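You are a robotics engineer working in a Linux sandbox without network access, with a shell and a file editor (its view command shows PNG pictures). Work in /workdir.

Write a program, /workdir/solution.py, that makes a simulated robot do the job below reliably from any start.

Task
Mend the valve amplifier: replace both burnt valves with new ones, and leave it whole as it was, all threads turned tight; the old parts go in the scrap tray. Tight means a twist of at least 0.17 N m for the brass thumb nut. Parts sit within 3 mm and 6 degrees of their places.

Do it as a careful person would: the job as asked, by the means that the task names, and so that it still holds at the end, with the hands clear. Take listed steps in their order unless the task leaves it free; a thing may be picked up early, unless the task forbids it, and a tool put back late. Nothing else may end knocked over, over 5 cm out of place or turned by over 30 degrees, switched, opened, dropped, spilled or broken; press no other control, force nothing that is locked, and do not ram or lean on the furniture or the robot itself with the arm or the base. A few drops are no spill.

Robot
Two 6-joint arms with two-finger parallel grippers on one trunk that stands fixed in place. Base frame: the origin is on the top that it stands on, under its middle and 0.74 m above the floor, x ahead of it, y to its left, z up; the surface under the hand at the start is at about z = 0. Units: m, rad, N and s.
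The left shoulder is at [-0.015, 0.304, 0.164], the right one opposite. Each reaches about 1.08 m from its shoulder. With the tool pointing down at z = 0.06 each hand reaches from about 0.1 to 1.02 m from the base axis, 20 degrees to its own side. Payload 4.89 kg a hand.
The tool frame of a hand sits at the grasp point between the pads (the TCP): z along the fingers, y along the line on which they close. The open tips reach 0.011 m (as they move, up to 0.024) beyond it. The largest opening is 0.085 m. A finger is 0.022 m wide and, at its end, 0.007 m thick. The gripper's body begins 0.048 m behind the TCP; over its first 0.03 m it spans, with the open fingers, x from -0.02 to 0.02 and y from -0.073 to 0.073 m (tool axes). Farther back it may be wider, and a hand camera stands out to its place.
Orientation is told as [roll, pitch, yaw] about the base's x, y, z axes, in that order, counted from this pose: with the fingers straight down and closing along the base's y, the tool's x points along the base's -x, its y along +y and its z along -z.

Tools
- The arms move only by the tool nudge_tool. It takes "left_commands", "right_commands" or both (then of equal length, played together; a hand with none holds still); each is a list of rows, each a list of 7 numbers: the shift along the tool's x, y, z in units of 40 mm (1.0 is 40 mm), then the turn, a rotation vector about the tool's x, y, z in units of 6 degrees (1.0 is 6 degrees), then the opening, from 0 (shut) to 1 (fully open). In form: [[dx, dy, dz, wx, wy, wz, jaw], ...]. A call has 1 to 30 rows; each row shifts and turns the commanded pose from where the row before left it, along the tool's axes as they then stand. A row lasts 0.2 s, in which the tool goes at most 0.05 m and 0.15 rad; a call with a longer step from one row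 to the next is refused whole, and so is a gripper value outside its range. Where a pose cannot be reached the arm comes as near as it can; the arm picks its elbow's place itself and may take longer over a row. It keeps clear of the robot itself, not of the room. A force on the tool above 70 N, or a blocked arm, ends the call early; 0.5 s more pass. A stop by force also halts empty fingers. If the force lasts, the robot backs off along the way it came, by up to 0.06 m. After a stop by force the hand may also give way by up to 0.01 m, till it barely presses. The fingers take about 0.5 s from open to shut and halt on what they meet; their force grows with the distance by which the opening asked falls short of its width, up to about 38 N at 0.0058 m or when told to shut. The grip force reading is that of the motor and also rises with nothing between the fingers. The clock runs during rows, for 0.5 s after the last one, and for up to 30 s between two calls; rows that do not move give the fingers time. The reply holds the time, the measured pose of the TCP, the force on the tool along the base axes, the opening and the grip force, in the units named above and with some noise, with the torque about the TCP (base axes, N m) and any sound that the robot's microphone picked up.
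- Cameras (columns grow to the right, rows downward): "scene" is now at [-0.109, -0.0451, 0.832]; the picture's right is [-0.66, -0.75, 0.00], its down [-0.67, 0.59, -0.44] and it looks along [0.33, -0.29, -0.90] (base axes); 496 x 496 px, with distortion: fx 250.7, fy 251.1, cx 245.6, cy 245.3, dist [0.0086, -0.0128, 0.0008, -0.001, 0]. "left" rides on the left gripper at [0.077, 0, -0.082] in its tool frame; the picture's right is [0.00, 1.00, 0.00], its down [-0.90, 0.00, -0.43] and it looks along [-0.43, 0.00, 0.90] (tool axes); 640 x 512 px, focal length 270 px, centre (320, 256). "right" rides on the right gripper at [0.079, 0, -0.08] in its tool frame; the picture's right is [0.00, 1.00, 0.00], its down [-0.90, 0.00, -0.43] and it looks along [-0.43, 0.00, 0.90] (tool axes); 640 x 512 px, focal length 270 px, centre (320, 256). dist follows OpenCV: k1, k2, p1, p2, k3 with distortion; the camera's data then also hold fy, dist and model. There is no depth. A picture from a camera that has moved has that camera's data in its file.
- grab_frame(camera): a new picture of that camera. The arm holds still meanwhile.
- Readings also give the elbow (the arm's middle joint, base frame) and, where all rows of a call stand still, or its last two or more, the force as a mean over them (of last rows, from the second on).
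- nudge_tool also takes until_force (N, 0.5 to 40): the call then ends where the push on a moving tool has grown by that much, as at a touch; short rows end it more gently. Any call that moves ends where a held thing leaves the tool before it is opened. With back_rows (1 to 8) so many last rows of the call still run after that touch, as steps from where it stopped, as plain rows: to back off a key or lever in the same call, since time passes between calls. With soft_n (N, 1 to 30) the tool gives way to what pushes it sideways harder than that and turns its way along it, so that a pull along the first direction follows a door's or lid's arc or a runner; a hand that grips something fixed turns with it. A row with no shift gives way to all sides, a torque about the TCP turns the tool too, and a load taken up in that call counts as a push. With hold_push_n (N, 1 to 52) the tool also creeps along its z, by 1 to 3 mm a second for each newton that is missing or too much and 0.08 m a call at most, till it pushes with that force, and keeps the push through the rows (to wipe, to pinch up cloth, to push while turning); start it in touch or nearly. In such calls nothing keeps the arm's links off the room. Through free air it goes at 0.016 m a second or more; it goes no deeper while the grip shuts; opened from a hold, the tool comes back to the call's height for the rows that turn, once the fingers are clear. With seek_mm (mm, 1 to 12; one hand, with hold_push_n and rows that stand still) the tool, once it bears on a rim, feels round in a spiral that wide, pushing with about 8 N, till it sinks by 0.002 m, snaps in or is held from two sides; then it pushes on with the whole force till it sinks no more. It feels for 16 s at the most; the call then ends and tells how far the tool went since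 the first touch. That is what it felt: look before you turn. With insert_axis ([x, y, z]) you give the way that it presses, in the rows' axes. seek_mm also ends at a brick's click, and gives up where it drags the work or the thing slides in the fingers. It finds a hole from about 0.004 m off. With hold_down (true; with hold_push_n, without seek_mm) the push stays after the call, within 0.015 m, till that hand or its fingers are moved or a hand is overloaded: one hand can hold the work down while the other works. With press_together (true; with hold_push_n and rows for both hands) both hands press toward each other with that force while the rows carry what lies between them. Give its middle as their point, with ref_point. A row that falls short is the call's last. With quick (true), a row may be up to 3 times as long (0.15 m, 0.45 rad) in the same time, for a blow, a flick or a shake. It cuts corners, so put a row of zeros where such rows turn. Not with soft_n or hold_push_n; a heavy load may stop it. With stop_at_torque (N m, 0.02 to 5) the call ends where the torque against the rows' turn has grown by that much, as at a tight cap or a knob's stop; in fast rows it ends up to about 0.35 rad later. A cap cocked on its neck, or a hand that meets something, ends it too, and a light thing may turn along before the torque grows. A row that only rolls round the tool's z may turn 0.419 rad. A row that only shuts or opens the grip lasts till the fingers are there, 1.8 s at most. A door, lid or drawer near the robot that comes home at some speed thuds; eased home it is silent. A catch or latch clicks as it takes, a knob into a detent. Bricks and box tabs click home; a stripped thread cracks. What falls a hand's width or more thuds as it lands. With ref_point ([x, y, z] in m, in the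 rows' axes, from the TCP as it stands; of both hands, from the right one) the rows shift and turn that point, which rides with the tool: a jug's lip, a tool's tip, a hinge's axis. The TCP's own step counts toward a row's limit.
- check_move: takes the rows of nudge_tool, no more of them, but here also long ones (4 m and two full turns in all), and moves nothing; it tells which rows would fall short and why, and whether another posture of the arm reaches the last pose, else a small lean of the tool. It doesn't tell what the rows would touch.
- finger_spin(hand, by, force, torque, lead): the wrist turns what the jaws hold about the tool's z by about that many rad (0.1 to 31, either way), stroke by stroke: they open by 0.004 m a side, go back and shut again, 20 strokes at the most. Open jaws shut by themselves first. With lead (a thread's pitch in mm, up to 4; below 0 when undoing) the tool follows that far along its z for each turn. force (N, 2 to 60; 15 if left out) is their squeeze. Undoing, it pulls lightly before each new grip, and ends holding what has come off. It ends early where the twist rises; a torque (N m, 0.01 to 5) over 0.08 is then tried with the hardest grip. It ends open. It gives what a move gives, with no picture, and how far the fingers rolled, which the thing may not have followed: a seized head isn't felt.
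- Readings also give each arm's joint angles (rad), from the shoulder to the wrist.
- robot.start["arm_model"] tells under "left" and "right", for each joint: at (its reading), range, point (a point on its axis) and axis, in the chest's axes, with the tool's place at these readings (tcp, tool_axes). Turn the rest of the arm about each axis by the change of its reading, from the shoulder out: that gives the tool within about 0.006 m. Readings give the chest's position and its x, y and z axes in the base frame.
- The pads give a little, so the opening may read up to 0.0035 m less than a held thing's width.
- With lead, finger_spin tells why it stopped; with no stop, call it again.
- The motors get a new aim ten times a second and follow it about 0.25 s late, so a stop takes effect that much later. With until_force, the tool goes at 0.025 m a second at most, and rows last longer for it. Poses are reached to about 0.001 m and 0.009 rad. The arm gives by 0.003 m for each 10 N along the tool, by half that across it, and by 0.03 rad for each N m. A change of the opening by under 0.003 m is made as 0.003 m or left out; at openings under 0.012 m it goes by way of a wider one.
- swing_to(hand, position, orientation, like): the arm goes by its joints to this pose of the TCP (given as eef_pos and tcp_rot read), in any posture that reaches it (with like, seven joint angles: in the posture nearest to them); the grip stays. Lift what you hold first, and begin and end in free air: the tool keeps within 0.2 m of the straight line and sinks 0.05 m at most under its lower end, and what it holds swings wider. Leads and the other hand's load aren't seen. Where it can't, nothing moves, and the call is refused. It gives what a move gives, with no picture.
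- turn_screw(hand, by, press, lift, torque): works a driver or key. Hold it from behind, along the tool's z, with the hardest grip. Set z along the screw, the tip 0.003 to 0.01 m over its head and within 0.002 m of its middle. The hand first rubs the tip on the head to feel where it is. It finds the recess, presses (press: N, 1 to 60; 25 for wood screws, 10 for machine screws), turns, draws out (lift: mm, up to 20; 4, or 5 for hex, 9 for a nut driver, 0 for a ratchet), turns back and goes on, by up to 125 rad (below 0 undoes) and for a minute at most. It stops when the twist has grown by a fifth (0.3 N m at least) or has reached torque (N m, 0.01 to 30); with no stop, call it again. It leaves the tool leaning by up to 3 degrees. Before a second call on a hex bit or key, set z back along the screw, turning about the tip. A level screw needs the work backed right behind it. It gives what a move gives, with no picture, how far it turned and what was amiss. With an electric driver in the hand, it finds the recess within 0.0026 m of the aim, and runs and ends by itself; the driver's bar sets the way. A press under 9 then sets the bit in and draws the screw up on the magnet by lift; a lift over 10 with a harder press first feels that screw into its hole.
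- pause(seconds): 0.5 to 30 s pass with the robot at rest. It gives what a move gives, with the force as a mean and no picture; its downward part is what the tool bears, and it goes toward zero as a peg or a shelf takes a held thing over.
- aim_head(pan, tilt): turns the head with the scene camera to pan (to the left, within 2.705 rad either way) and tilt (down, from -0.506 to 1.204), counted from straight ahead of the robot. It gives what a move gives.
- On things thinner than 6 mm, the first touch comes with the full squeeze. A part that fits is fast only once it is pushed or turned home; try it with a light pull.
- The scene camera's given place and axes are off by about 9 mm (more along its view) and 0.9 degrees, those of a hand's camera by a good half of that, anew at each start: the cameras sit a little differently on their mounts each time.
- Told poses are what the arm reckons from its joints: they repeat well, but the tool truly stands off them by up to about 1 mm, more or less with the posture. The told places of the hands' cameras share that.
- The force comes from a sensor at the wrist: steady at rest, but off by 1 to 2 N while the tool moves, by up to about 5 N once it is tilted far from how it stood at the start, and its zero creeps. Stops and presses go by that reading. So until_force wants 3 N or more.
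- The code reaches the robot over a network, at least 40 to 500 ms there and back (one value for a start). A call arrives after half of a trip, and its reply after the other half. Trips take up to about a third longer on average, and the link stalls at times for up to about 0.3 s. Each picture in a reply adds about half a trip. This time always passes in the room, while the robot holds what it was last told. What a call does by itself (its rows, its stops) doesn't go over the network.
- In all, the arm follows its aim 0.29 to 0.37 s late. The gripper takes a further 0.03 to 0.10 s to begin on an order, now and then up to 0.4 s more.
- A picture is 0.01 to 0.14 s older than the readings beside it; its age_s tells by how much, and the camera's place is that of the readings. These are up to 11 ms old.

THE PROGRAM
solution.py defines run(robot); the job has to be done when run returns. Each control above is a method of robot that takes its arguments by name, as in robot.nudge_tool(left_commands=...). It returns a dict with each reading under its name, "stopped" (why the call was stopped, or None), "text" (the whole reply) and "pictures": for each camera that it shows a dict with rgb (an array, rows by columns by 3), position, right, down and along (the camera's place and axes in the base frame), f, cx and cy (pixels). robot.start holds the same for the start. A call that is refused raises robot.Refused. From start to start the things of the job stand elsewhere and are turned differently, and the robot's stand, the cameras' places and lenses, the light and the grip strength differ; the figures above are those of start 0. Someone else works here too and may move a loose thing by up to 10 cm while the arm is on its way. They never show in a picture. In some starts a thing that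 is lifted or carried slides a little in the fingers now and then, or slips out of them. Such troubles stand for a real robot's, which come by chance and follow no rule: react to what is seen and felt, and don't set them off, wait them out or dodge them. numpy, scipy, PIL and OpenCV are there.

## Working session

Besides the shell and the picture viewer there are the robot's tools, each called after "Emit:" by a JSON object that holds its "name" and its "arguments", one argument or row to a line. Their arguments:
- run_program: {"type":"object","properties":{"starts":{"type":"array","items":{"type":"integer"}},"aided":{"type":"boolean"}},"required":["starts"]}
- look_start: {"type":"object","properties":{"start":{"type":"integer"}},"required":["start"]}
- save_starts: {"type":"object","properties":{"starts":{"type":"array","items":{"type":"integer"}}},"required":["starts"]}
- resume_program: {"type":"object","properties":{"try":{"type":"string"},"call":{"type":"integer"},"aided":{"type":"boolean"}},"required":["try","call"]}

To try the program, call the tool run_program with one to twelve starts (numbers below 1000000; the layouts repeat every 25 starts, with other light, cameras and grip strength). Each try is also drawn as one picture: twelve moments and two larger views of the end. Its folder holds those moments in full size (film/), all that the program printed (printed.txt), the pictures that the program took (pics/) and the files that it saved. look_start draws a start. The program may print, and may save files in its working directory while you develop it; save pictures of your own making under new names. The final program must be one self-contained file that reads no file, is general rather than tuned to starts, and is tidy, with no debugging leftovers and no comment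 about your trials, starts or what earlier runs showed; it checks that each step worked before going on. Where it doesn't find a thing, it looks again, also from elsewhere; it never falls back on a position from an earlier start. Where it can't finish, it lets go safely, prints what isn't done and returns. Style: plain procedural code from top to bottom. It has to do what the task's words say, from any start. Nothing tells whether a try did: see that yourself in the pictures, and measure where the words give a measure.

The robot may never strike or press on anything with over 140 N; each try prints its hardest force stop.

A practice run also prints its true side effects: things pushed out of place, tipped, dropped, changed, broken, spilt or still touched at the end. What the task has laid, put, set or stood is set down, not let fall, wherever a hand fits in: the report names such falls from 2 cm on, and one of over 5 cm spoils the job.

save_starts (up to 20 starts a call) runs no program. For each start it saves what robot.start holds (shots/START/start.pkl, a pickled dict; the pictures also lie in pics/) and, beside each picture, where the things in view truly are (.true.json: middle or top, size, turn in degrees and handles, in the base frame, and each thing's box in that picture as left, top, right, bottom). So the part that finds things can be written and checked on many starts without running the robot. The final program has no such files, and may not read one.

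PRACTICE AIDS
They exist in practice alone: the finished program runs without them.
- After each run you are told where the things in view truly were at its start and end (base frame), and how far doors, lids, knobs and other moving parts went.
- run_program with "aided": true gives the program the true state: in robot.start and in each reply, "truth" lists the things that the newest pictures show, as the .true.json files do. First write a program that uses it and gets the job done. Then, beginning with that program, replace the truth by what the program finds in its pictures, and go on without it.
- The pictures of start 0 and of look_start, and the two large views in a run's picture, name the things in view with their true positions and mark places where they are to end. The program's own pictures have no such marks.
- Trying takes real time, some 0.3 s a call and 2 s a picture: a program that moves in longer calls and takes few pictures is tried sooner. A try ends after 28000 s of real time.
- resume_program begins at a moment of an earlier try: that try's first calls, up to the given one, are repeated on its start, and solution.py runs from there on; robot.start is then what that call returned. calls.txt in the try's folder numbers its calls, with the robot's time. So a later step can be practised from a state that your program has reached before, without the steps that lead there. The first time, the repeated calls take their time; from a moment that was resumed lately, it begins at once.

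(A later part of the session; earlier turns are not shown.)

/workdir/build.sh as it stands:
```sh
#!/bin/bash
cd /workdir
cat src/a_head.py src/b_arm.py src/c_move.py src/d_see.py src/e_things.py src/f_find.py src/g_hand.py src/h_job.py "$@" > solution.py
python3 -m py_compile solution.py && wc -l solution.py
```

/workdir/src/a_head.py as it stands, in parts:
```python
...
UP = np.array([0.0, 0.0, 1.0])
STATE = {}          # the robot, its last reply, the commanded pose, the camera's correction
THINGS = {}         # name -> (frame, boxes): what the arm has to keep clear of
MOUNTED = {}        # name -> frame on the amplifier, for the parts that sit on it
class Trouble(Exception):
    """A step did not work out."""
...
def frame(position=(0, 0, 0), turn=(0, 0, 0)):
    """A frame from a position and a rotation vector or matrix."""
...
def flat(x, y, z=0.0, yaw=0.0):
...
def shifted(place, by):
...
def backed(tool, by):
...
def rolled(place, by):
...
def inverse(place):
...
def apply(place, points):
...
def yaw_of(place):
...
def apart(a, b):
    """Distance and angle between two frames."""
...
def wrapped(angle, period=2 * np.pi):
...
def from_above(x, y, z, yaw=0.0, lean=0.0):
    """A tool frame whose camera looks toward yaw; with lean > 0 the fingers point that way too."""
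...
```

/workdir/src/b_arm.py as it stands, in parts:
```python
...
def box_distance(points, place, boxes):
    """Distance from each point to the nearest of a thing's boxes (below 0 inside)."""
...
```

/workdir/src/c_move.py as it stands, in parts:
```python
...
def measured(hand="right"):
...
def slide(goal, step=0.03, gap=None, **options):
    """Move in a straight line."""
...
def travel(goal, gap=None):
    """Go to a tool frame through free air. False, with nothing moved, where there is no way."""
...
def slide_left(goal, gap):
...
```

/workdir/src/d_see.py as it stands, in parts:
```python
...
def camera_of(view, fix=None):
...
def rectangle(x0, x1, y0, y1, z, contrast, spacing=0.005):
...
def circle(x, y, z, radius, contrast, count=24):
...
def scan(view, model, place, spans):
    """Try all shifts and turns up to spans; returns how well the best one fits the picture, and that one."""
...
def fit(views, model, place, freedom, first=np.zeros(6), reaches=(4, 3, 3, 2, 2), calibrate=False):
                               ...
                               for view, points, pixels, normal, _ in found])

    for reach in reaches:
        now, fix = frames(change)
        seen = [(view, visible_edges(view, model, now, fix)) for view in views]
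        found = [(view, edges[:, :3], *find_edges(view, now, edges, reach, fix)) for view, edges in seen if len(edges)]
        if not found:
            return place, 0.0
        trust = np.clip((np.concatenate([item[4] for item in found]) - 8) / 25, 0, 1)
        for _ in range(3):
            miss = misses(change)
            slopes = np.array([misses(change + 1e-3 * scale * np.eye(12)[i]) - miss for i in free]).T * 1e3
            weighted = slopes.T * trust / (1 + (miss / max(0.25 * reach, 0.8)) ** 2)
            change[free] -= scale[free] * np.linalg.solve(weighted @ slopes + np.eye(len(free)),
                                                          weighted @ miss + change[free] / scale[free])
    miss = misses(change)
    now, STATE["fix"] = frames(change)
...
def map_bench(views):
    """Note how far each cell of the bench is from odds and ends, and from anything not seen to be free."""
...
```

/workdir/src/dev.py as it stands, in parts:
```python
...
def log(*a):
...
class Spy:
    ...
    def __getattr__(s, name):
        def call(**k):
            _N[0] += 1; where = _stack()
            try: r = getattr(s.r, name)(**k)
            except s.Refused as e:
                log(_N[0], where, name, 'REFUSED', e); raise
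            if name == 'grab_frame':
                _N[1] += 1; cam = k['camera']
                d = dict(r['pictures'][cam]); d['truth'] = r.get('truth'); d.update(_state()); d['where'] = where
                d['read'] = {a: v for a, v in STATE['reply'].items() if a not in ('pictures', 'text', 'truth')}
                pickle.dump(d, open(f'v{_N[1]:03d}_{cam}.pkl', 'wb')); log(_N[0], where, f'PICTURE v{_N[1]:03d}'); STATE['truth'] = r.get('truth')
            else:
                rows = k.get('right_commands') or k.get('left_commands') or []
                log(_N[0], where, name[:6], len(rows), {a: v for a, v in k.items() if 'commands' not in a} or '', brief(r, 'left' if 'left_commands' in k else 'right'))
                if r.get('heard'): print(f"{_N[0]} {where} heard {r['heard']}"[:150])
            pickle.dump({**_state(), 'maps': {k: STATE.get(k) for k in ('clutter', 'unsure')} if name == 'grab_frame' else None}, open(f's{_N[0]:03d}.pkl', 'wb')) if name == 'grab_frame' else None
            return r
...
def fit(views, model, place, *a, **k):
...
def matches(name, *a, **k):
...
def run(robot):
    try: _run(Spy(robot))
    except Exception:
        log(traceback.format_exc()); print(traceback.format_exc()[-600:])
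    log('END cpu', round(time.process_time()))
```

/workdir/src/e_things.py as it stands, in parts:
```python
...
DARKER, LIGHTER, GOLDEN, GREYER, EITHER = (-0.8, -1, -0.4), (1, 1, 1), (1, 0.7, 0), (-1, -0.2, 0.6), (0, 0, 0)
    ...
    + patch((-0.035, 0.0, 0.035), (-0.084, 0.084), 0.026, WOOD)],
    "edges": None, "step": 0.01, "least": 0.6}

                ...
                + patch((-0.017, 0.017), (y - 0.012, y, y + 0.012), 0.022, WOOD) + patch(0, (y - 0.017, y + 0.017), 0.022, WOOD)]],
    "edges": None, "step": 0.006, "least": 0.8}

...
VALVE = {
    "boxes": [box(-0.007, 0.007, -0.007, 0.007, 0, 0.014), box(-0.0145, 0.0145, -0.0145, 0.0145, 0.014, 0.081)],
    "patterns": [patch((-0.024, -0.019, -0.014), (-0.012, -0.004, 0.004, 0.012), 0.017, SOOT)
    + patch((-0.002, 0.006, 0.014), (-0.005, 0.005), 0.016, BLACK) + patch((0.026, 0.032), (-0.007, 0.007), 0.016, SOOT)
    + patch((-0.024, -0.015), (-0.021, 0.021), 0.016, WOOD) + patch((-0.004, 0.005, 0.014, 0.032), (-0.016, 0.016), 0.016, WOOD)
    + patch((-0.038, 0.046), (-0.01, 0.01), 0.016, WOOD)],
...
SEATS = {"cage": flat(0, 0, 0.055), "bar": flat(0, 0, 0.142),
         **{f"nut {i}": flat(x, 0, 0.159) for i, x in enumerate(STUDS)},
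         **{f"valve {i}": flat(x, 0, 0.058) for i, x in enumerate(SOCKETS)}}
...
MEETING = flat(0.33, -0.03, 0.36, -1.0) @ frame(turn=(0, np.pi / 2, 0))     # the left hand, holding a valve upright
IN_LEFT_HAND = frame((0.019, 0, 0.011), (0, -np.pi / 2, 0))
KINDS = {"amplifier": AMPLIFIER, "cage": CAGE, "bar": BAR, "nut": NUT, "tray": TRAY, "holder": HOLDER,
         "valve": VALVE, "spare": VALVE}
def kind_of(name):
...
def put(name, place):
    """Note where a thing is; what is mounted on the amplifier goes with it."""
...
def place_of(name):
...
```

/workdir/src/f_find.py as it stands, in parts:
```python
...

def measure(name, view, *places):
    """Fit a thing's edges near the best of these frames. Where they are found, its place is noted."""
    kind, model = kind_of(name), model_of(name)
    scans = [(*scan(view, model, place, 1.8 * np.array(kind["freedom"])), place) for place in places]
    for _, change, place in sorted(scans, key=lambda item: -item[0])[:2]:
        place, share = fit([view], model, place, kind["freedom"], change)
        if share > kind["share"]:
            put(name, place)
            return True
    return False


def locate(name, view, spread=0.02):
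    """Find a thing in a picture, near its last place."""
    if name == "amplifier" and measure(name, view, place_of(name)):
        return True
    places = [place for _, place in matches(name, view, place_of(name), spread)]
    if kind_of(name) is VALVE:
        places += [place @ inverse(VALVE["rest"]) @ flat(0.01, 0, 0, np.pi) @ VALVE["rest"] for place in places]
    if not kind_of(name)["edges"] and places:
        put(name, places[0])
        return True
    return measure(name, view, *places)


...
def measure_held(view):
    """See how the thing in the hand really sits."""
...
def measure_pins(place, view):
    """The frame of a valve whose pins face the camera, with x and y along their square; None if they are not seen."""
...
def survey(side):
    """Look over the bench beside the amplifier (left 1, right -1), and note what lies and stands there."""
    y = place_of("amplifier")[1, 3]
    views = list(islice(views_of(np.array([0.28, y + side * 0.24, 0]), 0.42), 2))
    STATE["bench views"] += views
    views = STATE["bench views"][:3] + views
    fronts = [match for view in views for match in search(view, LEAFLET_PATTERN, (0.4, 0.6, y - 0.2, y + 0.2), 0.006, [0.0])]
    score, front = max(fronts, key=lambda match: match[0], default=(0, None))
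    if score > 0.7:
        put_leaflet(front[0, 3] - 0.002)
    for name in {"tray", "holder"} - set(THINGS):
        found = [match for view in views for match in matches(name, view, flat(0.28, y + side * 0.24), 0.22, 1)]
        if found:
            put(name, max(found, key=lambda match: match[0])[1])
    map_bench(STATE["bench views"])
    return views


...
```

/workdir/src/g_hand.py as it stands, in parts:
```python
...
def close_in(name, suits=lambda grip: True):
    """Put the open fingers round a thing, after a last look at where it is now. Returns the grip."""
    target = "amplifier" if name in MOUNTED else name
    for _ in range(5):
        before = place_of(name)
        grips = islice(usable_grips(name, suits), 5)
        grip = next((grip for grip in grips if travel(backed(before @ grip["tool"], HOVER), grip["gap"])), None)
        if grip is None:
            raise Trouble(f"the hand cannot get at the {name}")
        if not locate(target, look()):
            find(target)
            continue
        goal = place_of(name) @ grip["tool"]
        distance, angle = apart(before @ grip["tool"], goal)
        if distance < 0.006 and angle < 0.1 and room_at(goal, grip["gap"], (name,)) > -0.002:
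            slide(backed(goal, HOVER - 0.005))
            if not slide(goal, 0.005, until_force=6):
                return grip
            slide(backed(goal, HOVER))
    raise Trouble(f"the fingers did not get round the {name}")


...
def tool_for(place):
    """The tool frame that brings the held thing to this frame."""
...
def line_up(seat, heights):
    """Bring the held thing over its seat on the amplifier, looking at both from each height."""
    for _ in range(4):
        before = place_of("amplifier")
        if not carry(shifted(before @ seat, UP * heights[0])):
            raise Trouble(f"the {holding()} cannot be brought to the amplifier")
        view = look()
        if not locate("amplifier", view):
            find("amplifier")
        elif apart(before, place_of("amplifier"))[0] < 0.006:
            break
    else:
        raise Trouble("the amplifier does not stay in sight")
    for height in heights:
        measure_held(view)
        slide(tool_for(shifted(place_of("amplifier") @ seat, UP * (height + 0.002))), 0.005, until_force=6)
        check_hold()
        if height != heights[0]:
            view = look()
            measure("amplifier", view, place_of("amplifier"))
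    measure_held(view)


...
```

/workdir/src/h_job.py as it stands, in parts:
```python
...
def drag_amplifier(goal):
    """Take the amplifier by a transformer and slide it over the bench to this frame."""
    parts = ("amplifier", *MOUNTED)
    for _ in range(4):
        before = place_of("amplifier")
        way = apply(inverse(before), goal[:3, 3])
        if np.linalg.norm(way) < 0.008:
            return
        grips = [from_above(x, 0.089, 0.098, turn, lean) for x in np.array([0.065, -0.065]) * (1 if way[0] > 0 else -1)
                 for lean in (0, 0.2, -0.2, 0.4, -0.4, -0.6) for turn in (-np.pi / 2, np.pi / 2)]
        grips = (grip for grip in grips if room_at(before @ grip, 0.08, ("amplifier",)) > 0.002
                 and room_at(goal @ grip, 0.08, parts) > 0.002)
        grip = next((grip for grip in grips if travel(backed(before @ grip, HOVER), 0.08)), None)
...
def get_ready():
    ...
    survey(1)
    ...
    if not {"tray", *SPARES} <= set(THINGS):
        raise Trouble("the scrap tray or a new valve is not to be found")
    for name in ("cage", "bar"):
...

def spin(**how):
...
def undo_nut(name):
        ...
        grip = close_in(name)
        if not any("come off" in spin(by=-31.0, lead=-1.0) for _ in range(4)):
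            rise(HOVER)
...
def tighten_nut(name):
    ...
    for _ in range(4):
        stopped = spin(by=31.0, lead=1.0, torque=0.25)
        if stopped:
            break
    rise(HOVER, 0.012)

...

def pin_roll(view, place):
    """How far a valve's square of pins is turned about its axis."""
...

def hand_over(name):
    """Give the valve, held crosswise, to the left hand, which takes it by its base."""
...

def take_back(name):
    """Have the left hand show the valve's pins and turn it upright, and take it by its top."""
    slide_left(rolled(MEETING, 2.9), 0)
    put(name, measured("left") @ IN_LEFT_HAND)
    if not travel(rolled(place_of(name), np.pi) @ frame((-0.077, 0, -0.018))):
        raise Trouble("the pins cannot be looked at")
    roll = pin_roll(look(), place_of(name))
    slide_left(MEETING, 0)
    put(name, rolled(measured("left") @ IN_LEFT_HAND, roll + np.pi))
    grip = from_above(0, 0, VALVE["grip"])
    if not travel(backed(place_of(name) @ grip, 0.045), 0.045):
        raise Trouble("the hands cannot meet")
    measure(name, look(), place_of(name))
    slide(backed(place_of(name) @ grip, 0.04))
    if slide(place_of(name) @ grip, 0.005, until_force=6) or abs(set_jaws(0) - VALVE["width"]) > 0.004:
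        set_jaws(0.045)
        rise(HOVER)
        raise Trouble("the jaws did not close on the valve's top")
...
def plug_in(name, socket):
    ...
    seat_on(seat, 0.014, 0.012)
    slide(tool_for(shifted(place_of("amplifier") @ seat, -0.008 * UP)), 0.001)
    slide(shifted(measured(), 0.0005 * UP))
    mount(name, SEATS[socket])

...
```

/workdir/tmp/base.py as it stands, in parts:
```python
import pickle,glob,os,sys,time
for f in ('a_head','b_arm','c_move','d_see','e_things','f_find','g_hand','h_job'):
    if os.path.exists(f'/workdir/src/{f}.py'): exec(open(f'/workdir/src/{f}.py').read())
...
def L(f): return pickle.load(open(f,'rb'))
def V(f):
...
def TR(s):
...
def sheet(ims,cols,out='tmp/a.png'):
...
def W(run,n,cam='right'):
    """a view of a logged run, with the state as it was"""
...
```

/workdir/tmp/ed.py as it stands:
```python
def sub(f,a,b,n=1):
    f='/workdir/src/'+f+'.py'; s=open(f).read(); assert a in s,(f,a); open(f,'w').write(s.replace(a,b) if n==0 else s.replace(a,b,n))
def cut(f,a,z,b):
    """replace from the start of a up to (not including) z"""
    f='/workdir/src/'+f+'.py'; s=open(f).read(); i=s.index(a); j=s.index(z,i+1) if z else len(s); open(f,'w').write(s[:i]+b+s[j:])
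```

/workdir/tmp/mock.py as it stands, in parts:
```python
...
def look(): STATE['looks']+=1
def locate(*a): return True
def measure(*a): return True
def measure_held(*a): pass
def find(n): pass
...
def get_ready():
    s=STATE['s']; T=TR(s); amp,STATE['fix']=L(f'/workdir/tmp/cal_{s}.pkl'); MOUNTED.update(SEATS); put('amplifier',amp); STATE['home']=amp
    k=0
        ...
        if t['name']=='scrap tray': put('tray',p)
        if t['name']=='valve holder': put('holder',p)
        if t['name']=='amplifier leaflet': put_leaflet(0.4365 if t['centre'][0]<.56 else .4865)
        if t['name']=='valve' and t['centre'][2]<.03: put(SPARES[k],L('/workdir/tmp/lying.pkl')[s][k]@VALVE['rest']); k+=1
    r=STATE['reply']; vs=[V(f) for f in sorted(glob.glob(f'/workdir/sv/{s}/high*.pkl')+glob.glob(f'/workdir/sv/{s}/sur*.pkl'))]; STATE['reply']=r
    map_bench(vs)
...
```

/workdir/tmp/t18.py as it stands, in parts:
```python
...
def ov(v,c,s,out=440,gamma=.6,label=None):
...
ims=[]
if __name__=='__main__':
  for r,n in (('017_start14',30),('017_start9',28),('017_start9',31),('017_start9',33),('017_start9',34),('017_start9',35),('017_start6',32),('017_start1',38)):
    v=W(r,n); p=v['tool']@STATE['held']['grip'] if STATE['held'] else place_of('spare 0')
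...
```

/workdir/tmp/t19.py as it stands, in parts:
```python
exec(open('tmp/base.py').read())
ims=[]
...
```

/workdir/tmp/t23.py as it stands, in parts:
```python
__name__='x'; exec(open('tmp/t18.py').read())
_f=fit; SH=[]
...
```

View /workdir/tmp/a.png

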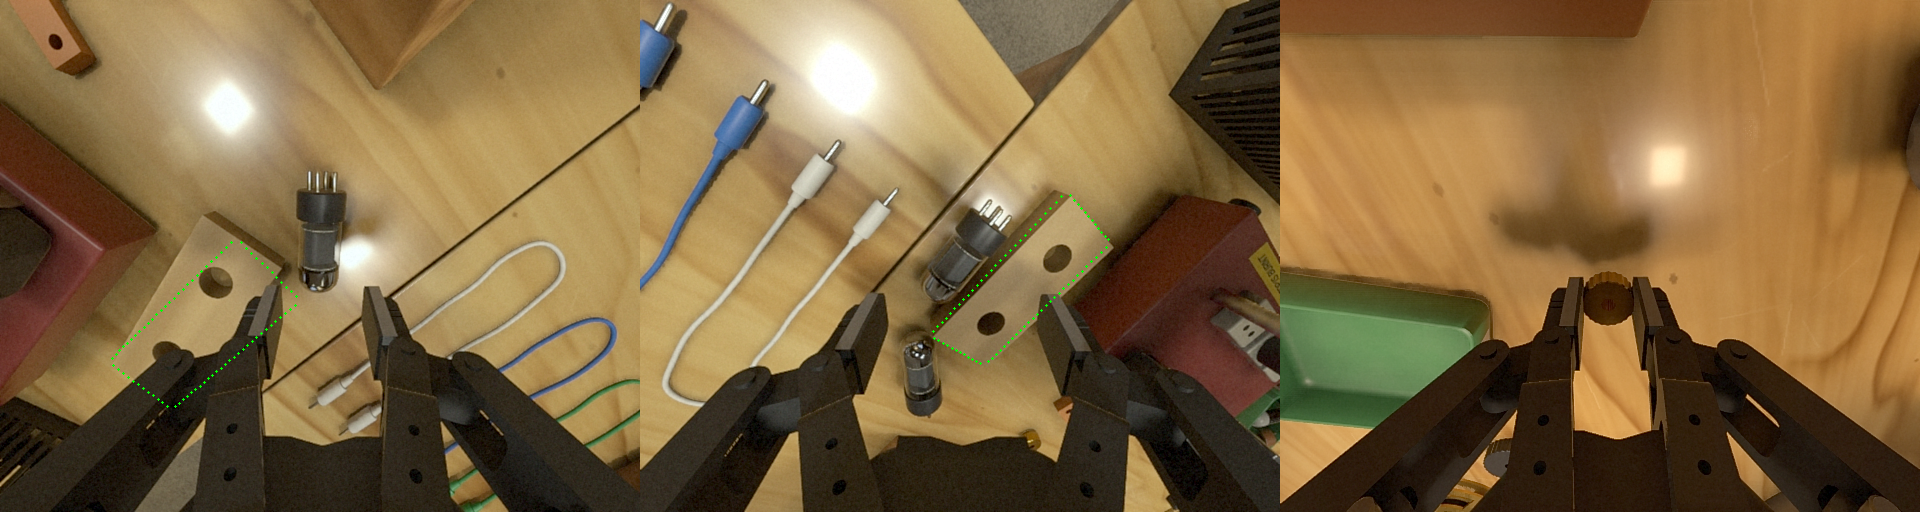

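```bash
cd /workdir && python3 - <<'E'
exec(open('/workdir/tmp/ed.py').read())
sub('e_things','''    "edges": None, "step": 0.006, "least": 0.8}''','''    "edges": lambda eye: np.vstack([rectangle(-0.03, 0.03, -0.07, 0.07, 0.022, EITHER, 0.01)]
                                   + [circle(0, y, 0.022, 0.011, DARKER, 24) for y in (-0.035, 0.035)]),
    "step": 0.006, "least": 0.6}''')
sub('d_see','trust = np.clip((np.concatenate([item[4] for item in found]) - 8) / 25, 0, 1)','trust = np.clip((np.concatenate([item[4] for item in found]) - 5) / 20, 0, 1)')
sub('f_find','''    for _, change, place in sorted(scans, key=lambda item: -item[0])[:2]:
        place, share = fit([view], model, place, kind["freedom"], change)
        if share > kind["share"]:
            put(name, place)
            return True
    return False
''','''    fits = [(score, *fit([view], model, place, freedom, change))
            for score, change, place in sorted(scans, key=lambda item: -item[0])[:3]]
    _, place, share = max(fits, key=lambda item: item[0] + item[2], default=(0, None, 0))
    if share > kind["share"]:
        put(name, place)
    return share > kind["share"]
''')
sub('f_find','''def measure(name, view, *places):''','''def measure(name, view, *places, freedom=None):''')
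sub('f_find','''    scans = [(*scan(view, model, place, 1.8 * np.array(kind["freedom"])), place)''','''    freedom = np.array(freedom or kind["freedom"])
    scans = [(*scan(view, model, place, 1.8 * freedom), place)''')
E
cat > tmp/t24.py <<'E'
__name__='x'; exec(open('tmp/t18.py').read())
def sh():
    _,m,t=STATE['dev']; return round(np.mean((abs(m)<1.3)&(t>.1)),2),len(m)
for r,n in (('017_start1',41),('017_start1',27),('017_start1',12),('017_start1',10),('017_start14',29),('017_start14',15),('017_start14',12),('017_start9',11),('017_start6',11),('017_start6',34)):
    v=W(r,n); t=[t for t in v['truth'] if 'holder' in t['name']]
    if not t: print(r,n,'not in view'); continue
    p=flat(*t[0]['centre'][:2],0,np.radians(t[0]['yaw'])); put('holder',p@flat(.005,.004,0,.1)); STATE.pop('dev',0); ok=locate('holder',v); d=inverse(p)@place_of('holder')
    print(r,n,ok,(d[:2,3]*1e3).round(1),np.degrees(wrapped(yaw_of(d),np.pi)).round(1),'dev' in STATE and sh())
    if 'dev' in STATE: ims.append(ov(v,apply(p,(0,0,.02)),.085*270/np.linalg.norm(camera_of(v)[:3,3]-p[:3,3]),280))
for n in (9,10):
    v=W('017_start9',n); put('holder',flat(.295,.232)); STATE.pop('dev',0); print('false',locate('holder',v),'dev' in STATE and sh())
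v=W('017_start9',18); g=STATE['held']['grip']; measure_held(v); print(sh(),(STATE['held']['grip']-g)[:3,3]); ims.append(ov(v,apply(v['tool']@g,(0,0,.01)),40,280))
sheet(ims,5)
E
python3 tmp/t24.py
```

```text
017_start1 41 True [0.4 0.3] 0.2 (np.float64(1.0), 54)
017_start1 27 True [-0.3  1.2] 0.0 (np.float64(0.62), 68)
017_start1 12 True [0.2 0.8] -0.0 (np.float64(0.53), 72)
017_start1 10 True [0.1 1.1] -0.0 (np.float64(0.65), 88)
017_start14 29 False [5. 4.] 5.7 (np.float64(0.39), 57)
017_start14 15 True [-0.1  0.1] 0.1 (np.float64(0.33), 70)
017_start14 12 True [-0.6  0.2] 0.1 (np.float64(1.0), 88)
017_start9 11 True [-0.1 -0. ] 0.3 (np.float64(1.0), 55)
017_start6 11 False [5. 4.] 5.7 False
017_start6 34 True [-0.3  0.5] -0.1 (np.float64(0.5), 88)
false False (np.float64(0.5), 88)
false True (np.float64(0.53), 88)
(np.float64(0.73), 33) [-0.0006 -0.0001  0.0004]
```

```bash
cd /workdir && python3 - <<'E'
exec(open('/workdir/tmp/ed.py').read())
sub('e_things','''    "step": 0.006, "least": 0.6}''','''    "step": 0.006, "least": 0.6, "share": 0.7}''')
sub('e_things','''    "edges": None, "step": 0.01, "least": 0.6}''','''    "edges": lambda eye: rectangle(-0.0548, 0.0548, -0.0748, 0.0748, 0.032, (-1, 0.3, 0), 0.007),
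    "step": 0.01, "least": 0.5, "share": 0.4}''')
sub('f_find','''    if not kind_of(name)["edges"] and places:
        put(name, places[0])
        return True
''','')
cut('f_find','    for name in {"tray", "holder"} - set(THINGS):','    map_bench(STATE["bench views"])\n    return views','''    for name, view in product(("tray", "holder"), views[::-1]):
        if name not in THINGS:
            measure(name, view, *[place for _, place in matches(name, view, flat(0.28, y + side * 0.24), 0.22, 2)])
''')
E
cat > tmp/t25.py <<'E'
exec(open('tmp/base.py').read())
_f=fit; SH=[]
def fit(*a,**k):
    r=_f(*a,**k); SH.append(r); return r
for s in map(int,sys.argv[1:]):
    T=TR(s); amp,STATE['fix']=L(f'tmp/cal_{s}.pkl'); out=f'{s}:'
    for name,tn in (('tray','scrap tray'),('holder','valve holder')):
        t=[t for t in T if t['name']==tn][0]; p=flat(*t['centre'][:2],0,np.radians(t['yaw'])); good=[];bad=[]
        for f in sorted(glob.glob(f'sv/{s}/high*.pkl')+glob.glob(f'sv/{s}/sur*.pkl')):
            v=V(f); THINGS.clear(); MOUNTED.update(SEATS); put('amplifier',amp); SH.clear()
            measure(name,v,*[q for side in (1,-1) for _,q in matches(name,v,flat(.28,amp[1,3]+side*.24),.22,2)])
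            g=[(sh,apart(q,p)[0]) for q,sh in SH if apart(q,p)[0]<.02]; bad+=[sh for q,sh in SH if apart(q,p)[0]>=.02]
            if g: good.append('%.2f/%.0f'%(max(g)[0],max(g)[1]*1e3))
        out+=f' {name} '+' '.join(good)+f' | bad {max(bad,default=0):.2f} ||'
    print(out,flush=True)
E
export OMP_NUM_THREADS=1; python3 tmp/t25.py 0 2 3 4 5 7 > tmp/o1 & python3 tmp/t25.py 8 10 11 13 20 24 > tmp/o2; wait; cat tmp/o1 tmp/o2
```

```text
0: tray 0.89/4 0.97/2 0.61/6 | bad 0.74 || holder 0.99/5 0.89/3 1.00/4 | bad 0.65 ||
2: tray 0.68/12 0.66/17 0.97/2 | bad 0.53 || holder 0.99/1 0.99/1 0.97/2 1.00/2 | bad 0.65 ||
3: tray 0.88/5 0.69/5 0.98/5 0.82/0 0.76/3 | bad 0.52 || holder 1.00/2 1.00/2 1.00/2 | bad 0.66 ||
4: tray 0.53/2 0.65/3 0.94/5 | bad 0.53 || holder 0.99/2 0.99/2 0.99/1 | bad 0.67 ||
5: tray 0.76/10 0.69/15 0.89/1 | bad 0.53 || holder 1.00/1 0.66/17 1.00/2 1.00/1 | bad 0.66 ||
7: tray 0.64/3 0.71/3 0.83/3 | bad 0.51 || holder 1.00/1 0.99/1 | bad 0.66 ||
8: tray 0.83/4 0.58/3 0.78/13 0.82/1 | bad 0.00 || holder 1.00/1 0.81/1 0.99/1 | bad 0.68 ||
10: tray 0.93/3 0.92/5 0.88/14 0.86/0 | bad 0.64 || holder 0.92/1 0.77/1 0.97/1 | bad 0.65 ||
11: tray 0.49/9 0.72/3 0.89/4 0.93/2 | bad 0.45 || holder 1.00/2 0.99/2 0.96/3 | bad 0.70 ||
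13: tray 0.72/3 0.69/4 0.90/1 | bad 0.42 || holder 0.99/3 0.66/6 0.98/3 | bad 0.61 ||
20: tray 0.54/4 0.67/4 0.68/9 0.92/1 | bad 0.40 || holder 1.00/1 0.91/0 1.00/1 0.98/3 | bad 0.65 ||
24: tray 0.49/8 0.71/2 0.92/4 0.89/1 | bad 0.52 || holder 0.93/2 0.77/1 1.00/2 | bad 0.76 ||
```

```bash
cd /workdir && python3 - <<'E'
exec(open('/workdir/tmp/ed.py').read())
sub('e_things','"least": 0.6, "share": 0.7}','"least": 0.6, "share": 0.8}')
sub('e_things','"least": 0.5, "share": 0.4}','"least": 0.55, "share": 0.55}')
cut('f_find','    for name, view in product(("tray", "holder"), views[::-1]):','    map_bench(STATE["bench views"])\n    return views','''    for name in ("tray", "holder"):
        around = flat(0.28, y + side * 0.24)
        found = [(*match, view) for view in views if name not in THINGS for match in matches(name, view, around, 0.22, 1)]
        any(measure(name, view, place) for _, place, view in sorted(found, key=lambda match: -match[0]))
''')
sub('g_hand','''        if not locate(target, look()):
            find(target)
            continue
''','''        view = look()
        if "holder" in THINGS and box_distance(before[:3, 3], *THINGS["holder"]) < 0.1:
            locate("holder", view)
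        if not locate(target, view):
            find(target)
            continue
''')
sub('g_hand','''        distance, angle = apart(before @ grip["tool"], goal)
''','''        distance, angle = apart(before @ grip["tool"], goal)
''')
cut('h_job','def pin_roll','def hand_over','')
cut('h_job','def take_back','    slide(backed(place_of(name) @ grip, 0.04))','''def take_back(name):
    """Have the left hand show the valve's pins and turn it upright, and take it by its top."""
    slide_left(rolled(MEETING, 2.9), 0)
    put(name, measured("left") @ IN_LEFT_HAND)
    if not travel(rolled(place_of(name), np.pi) @ frame((-0.077, 0, -0.018))):
        raise Trouble("the pins cannot be looked at")
    place = measure_pins(place_of(name), look())
    if place is None:
        raise Trouble("the valve's pins are not to be seen")
    in_left = inverse(measured("left")) @ rolled(place, np.pi)
    slide_left(MEETING, 0)
    put(name, measured("left") @ in_left)
    grip = from_above(0, 0, VALVE["grip"])
    if not travel(backed(place_of(name) @ grip, 0.045), 0.045):
        raise Trouble("the hands cannot meet")
    measure(name, look(), place_of(name), freedom=(0.002, 0.002, 0.001, 0, 0, 0))
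''')
sub('h_job','''    slide(tool_for(shifted(place_of("amplifier") @ seat, -0.008 * UP)), 0.001)
    slide(shifted(measured(), 0.0005 * UP))
''','''    slide(tool_for(shifted(place_of("amplifier") @ seat, -0.012 * UP)), 0.001, until_force=25)
    slide(shifted(measured(), 0.0005 * UP))
''')
sub('h_job','''        if not any("come off" in spin(by=-31.0, lead=-1.0) for _ in range(4)):''','''        if not any("come off" in spin(by=-31.0, lead=-1.0) for _ in range(6)):''')
sub('h_job','''        stopped = spin(by=31.0, lead=1.0, torque=0.25)
        if stopped:
            break
''','''        stopped = spin(by=31.0, lead=1.0, torque=0.25)
        if stopped and "no room" not in stopped:
            break
''')
sub('h_job','''    for _ in range(4):
        stopped = spin(by=31.0''','''    for _ in range(6):
        stopped = spin(by=31.0''')
sub('dev','''log(traceback.format_exc()); print(traceback.format_exc()[-600:])''','''log(traceback.format_exc()); print('EXC', traceback.format_exc().splitlines()[-1])''')
sub('dev','''if r.get('heard'): print''','''if r.get('heard') and 'pop' not in str(r['heard']): print''')
E
./build.sh src/dev.py; sed -i 's/^def measure(\*a): return True/def measure(*a,**k): return True\ndef measure_pins(p,v): return p/' tmp/mock.py; python3 tmp/mock.py 6
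```

```text
1666 solution.py
6
  can take [True, True]
  grip spare 0 handy 0.04 room 0.0257
  grip spare 1 AWKWARD 0.055 room 0.0071
  grip spare 1 handy 0.04 room 0.0084
  ok 478 sim s 36 looks 12 cpu
```

```bash
cd /workdir && ./build.sh src/dev.py && wc -l src/*.py solution.py && cat src/g_hand.py
```

```text
1666 solution.py
    96 src/a_head.py
   206 src/b_arm.py
   120 src/c_move.py
   275 src/d_see.py
    61 src/dev.py
   175 src/e_things.py
   183 src/f_find.py
   221 src/g_hand.py
   329 src/h_job.py
  1666 solution.py
  3332 total
# ---------------------------------------------------------------- handling

def holding():
    """The name of what the right hand holds, or None."""
    return STATE["held"] and STATE["held"]["name"]


def check_hold():
    if reading("finger_gap") < kind_of(holding())["width"] - 0.006:
        raise Trouble(f"the {holding()} has slipped out of the fingers")


def is_lying(name):
    return abs(place_of(name)[2, 2]) < 0.5


def wrist_turn(tool):
    joints = joints_for(tool)
    return np.pi if joints is None else abs(joints[5])


def lying_grip(along, lean, side, turn, offset=0.0, skew=0.0):
    """A grip across a lying valve. A skew one turns the valve as the jaws close."""
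    depth = (0.0123 - 0.011 * abs(np.sin(lean)) - 0.027 * abs(side)) / np.cos(lean)
    point = inverse(VALVE["rest"]) @ frame((along - 0.041, 0, 0.0148))
    hand = backed(frame(turn=(0, lean, 0)) @ from_above(0, 0, 0, turn), 0.0236 - depth)
    width = 0.032 if along < 0.045 else 0.0285
    return {"tool": point @ flat(0, offset, 0, skew) @ frame(turn=(side, 0, 0)) @ hand, "held": inverse(point @ hand),
            "gap": (width + 0.022 * abs(np.sin(skew))) / np.cos(skew) + 0.011,
            "handy": along > 0.05 and lean > -0.1 and not skew}


def grips_for(name):
    """The ways to take a thing, in the order of liking, each with the tool's frame in the thing's."""
    kind = kind_of(name)
    if is_lying(name):
        handy = [lying_grip(along, lean, side, turn, offset) for offset, side, along, lean, turn in
                 product((0, 0.0035, -0.0035), (0, 0.22, -0.22), (0.058, 0.052, 0.064), (0.15, 0, 0.35, 0.55), (0, np.pi))]
        return handy + [lying_grip(along, lean, side, turn, 0, skew) for skew, side, along, lean, turn in
                        product((0, 0.4, -0.4, 0.7, -0.7), (0, 0.22, -0.22), (0.042, 0.058, 0.022),
                                (0, -0.3, 0.3, -0.55, 0.55, -0.8, 0.8), (0, np.pi))]
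    tools = [from_above(0, 0, kind["grip"], turn) for turn in (np.arange(12) * np.pi / 6 if kind is NUT else (0, np.pi))]
    return [{"tool": tool, "held": inverse(tool), "gap": kind["width"] + 0.016}
            for tool in sorted(tools, key=lambda tool: wrist_turn(place_of(name) @ tool))]


def usable_grips(name, suits=lambda grip: True):
    """The grips that leave the hand room, then those that are tight."""
    tight = []
    for grip in filter(suits, grips_for(name)):
        room = room_at(place_of(name) @ grip["tool"], grip["gap"], (name,))
        if room > (0.003 if is_lying(name) else 0.001):
            yield grip
        elif room > -0.002:
            tight.append((room, grip))
    yield from (grip for _, grip in sorted(tight, key=lambda item: -item[0]))


def close_in(name, suits=lambda grip: True):
    """Put the open fingers round a thing, after a last look at where it is now. Returns the grip."""
    target = "amplifier" if name in MOUNTED else name
    for _ in range(5):
        before = place_of(name)
        grips = islice(usable_grips(name, suits), 5)
        grip = next((grip for grip in grips if travel(backed(before @ grip["tool"], HOVER), grip["gap"])), None)
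        if grip is None:
            raise Trouble(f"the hand cannot get at the {name}")
        view = look()
        if "holder" in THINGS and box_distance(before[:3, 3], *THINGS["holder"]) < 0.1:
            locate("holder", view)
        if not locate(target, view):
            find(target)
            continue
        goal = place_of(name) @ grip["tool"]
        distance, angle = apart(before @ grip["tool"], goal)
        if distance < 0.006 and angle < 0.1 and room_at(goal, grip["gap"], (name,)) > -0.002:
            slide(backed(goal, HOVER - 0.005))
            if not slide(goal, 0.005, until_force=6):
                return grip
            slide(backed(goal, HOVER))
    raise Trouble(f"the fingers did not get round the {name}")


def take(name, height, suits=lambda grip: True):
    """Grip a thing and lift it by this height, unless the hand has it already."""
    if holding() == name:
        return
    grip = close_in(name, suits)
    if abs(set_jaws(0) - kind_of(name)["width"] - 0.001) > 0.0055:
        set_jaws(grip["gap"])
        slide(backed(STATE["tool"], HOVER))
        raise Trouble(f"the jaws did not close on the {name}")
    hold(name, grip["held"])
    STATE["handy"] = grip.get("handy")
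    rise(0.02, 0.003)
    check_hold()
    rise(height - 0.02, 0.012)
    check_hold()


def tool_for(place):
    """The tool frame that brings the held thing to this frame."""
    return place @ inverse(STATE["held"]["grip"])


def carry(place):
    """Take the held thing to a frame through free air; False where there is no way."""
    done = travel(tool_for(place))
    check_hold()
    return done


def lower(place, first=0.0):
    """Bring the held thing down on a frame, slowly from the height of its first touch on.

    Returns how far above that frame it has come to rest.
    """
    goal = tool_for(place)
    if not slide(shifted(goal, UP * (first + 0.004)), 0.005, until_force=6):
        slide(shifted(goal, UP * -0.004), 0.001, until_force=4)
    check_hold()
    return measured()[2, 3] - goal[2, 3]


def release(place):
    """Let go of the held thing, which stays at this frame, and draw the hand back."""
    name, STATE["held"] = holding(), None
    put(name, place)
    set_jaws(kind_of(name)["width"] + 0.016)
    slide(backed(STATE["tool"], HOVER), 0.012)


def free_spots(name):
    """Frames on the bare bench where a part is out of the way of the work, best first."""
    kind = kind_of(name)
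    extent = apply(kind["rest"], np.vstack([corners(bounds) for bounds in kind["boxes"]]))
    low, high = extent.min(0), extent.max(0)
    tall = high[2] > 0.05
    room, slack = STATE["unsure"].copy(), np.full(GRID.shape[:2], 0.1)
    for other, (place, boxes) in THINGS.items():
        away = box_distance(GRID + 0.01 * UP, place, boxes)
        room = np.minimum(room, away)
        if other in SPARES or other == "tray" and tall:
            slack = np.minimum(slack, away)
    if tall:
        room = np.minimum(room, np.linalg.norm(GRID[..., :2] - FOOT, axis=2) - SHOULDER_SWEEP + 0.01)
    x, y = place_of("amplifier")[:2, 3]
    spots = np.array(list(product(np.arange(0.06, 0.46, 0.01), y + np.arange(-0.4, 0.4, 0.01), np.arange(24) * np.pi / 12)))
    outline = np.array([a + 1j * b for a in np.linspace(low[0], high[0], 9) for b in (low[1], high[1])] + [0.02j, -0.02j])
    points = spots[:, :1] + 1j * spots[:, 1:2] + np.exp(1j * spots[:, 2:]) * outline
    cells = (np.dstack([points.real, points.imag]) - GRID[0, 0, :2]) / 0.004
    room, slack = [sample(np.float32(field), cells).min(1) for field in (room, slack)]
    worth = 2 * np.minimum(room, 0.03) + slack - 0.08 * np.hypot(spots[:, 0] - x, spots[:, 1] - y)
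    return [flat(*spots[i, :2], 0, spots[i, 2]) @ kind["rest"] for i in np.argsort(-worth)[:4000:3] if room[i] > 0.006]


def set_aside(name, height):
    """Take a part off the amplifier and set it down on the bench."""
    take(name, height)
    THINGS.pop("room for the " + name, None)
    again = lying_grip(0.058, 0.15, 0, 0)["tool"] if kind_of(name) is VALVE else inverse(STATE["held"]["grip"])
    spots = (spot for spot in free_spots(name)
             if min(room_at(tool, 0.045, load=load_balls()) for tool in (tool_for(spot), spot @ again)) > 0.005)
    spot = next((spot for spot in islice(spots, 8) if carry(shifted(spot, 0.04 * UP))), None)
    if spot is None:
        raise Trouble(f"there is no room to set the {name} down")
    measure_held(look())
    if lower(spot) > 0.005:
        THINGS[f"something {len(THINGS)}"] = (spot, kind_of(name)["boxes"])
        rise(HOVER)
        raise Trouble(f"something lies where the {name} was to go")
    release(spot)


def line_up(seat, heights):
    """Bring the held thing over its seat on the amplifier, looking at both from each height."""
    for _ in range(4):
        before = place_of("amplifier")
        if not carry(shifted(before @ seat, UP * heights[0])):
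            raise Trouble(f"the {holding()} cannot be brought to the amplifier")
        view = look()
        if not locate("amplifier", view):
            find("amplifier")
        elif apart(before, place_of("amplifier"))[0] < 0.006:
            break
    else:
        raise Trouble("the amplifier does not stay in sight")
    for height in heights:
        measure_held(view)
        slide(tool_for(shifted(place_of("amplifier") @ seat, UP * (height + 0.002))), 0.005, until_force=6)
        check_hold()
        if height != heights[0]:
            view = look()
            measure("amplifier", view, place_of("amplifier"))
    measure_held(view)


def seat_on(seat, first, deep):
    """Lower the held thing on its seat, trying around it, till it is less than deep above it."""
    for x, y in ((0, 0), (0, 0), (0, 1), (0, -1), (1, 0), (-1, 0), (1, 1), (-1, -1), (1, -1), (-1, 1), (0, 2), (0, -2)):
        place = place_of("amplifier") @ seat @ flat(0.0012 * x, 0.0012 * y)
        slide(tool_for(shifted(place, UP * (first + 0.005))), 0.004)
        if lower(place, first) < deep:
            return
        slide(tool_for(shifted(place, UP * (first + 0.006))), 0.004)
        view = look()
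        measure("amplifier", view, place_of("amplifier"))
        measure_held(view)
    raise Trouble(f"the {holding()} does not go into its place")


def fits_at(seat):
    """A test for grips: does the hand have room at this seat with the grip?"""
    return lambda grip: room_at(place_of("amplifier") @ seat @ grip["tool"], 0.045, list(MOUNTED)) > -0.001


def mount(name, seat):
    release(place_of("amplifier") @ seat)
    MOUNTED[name] = seat
```

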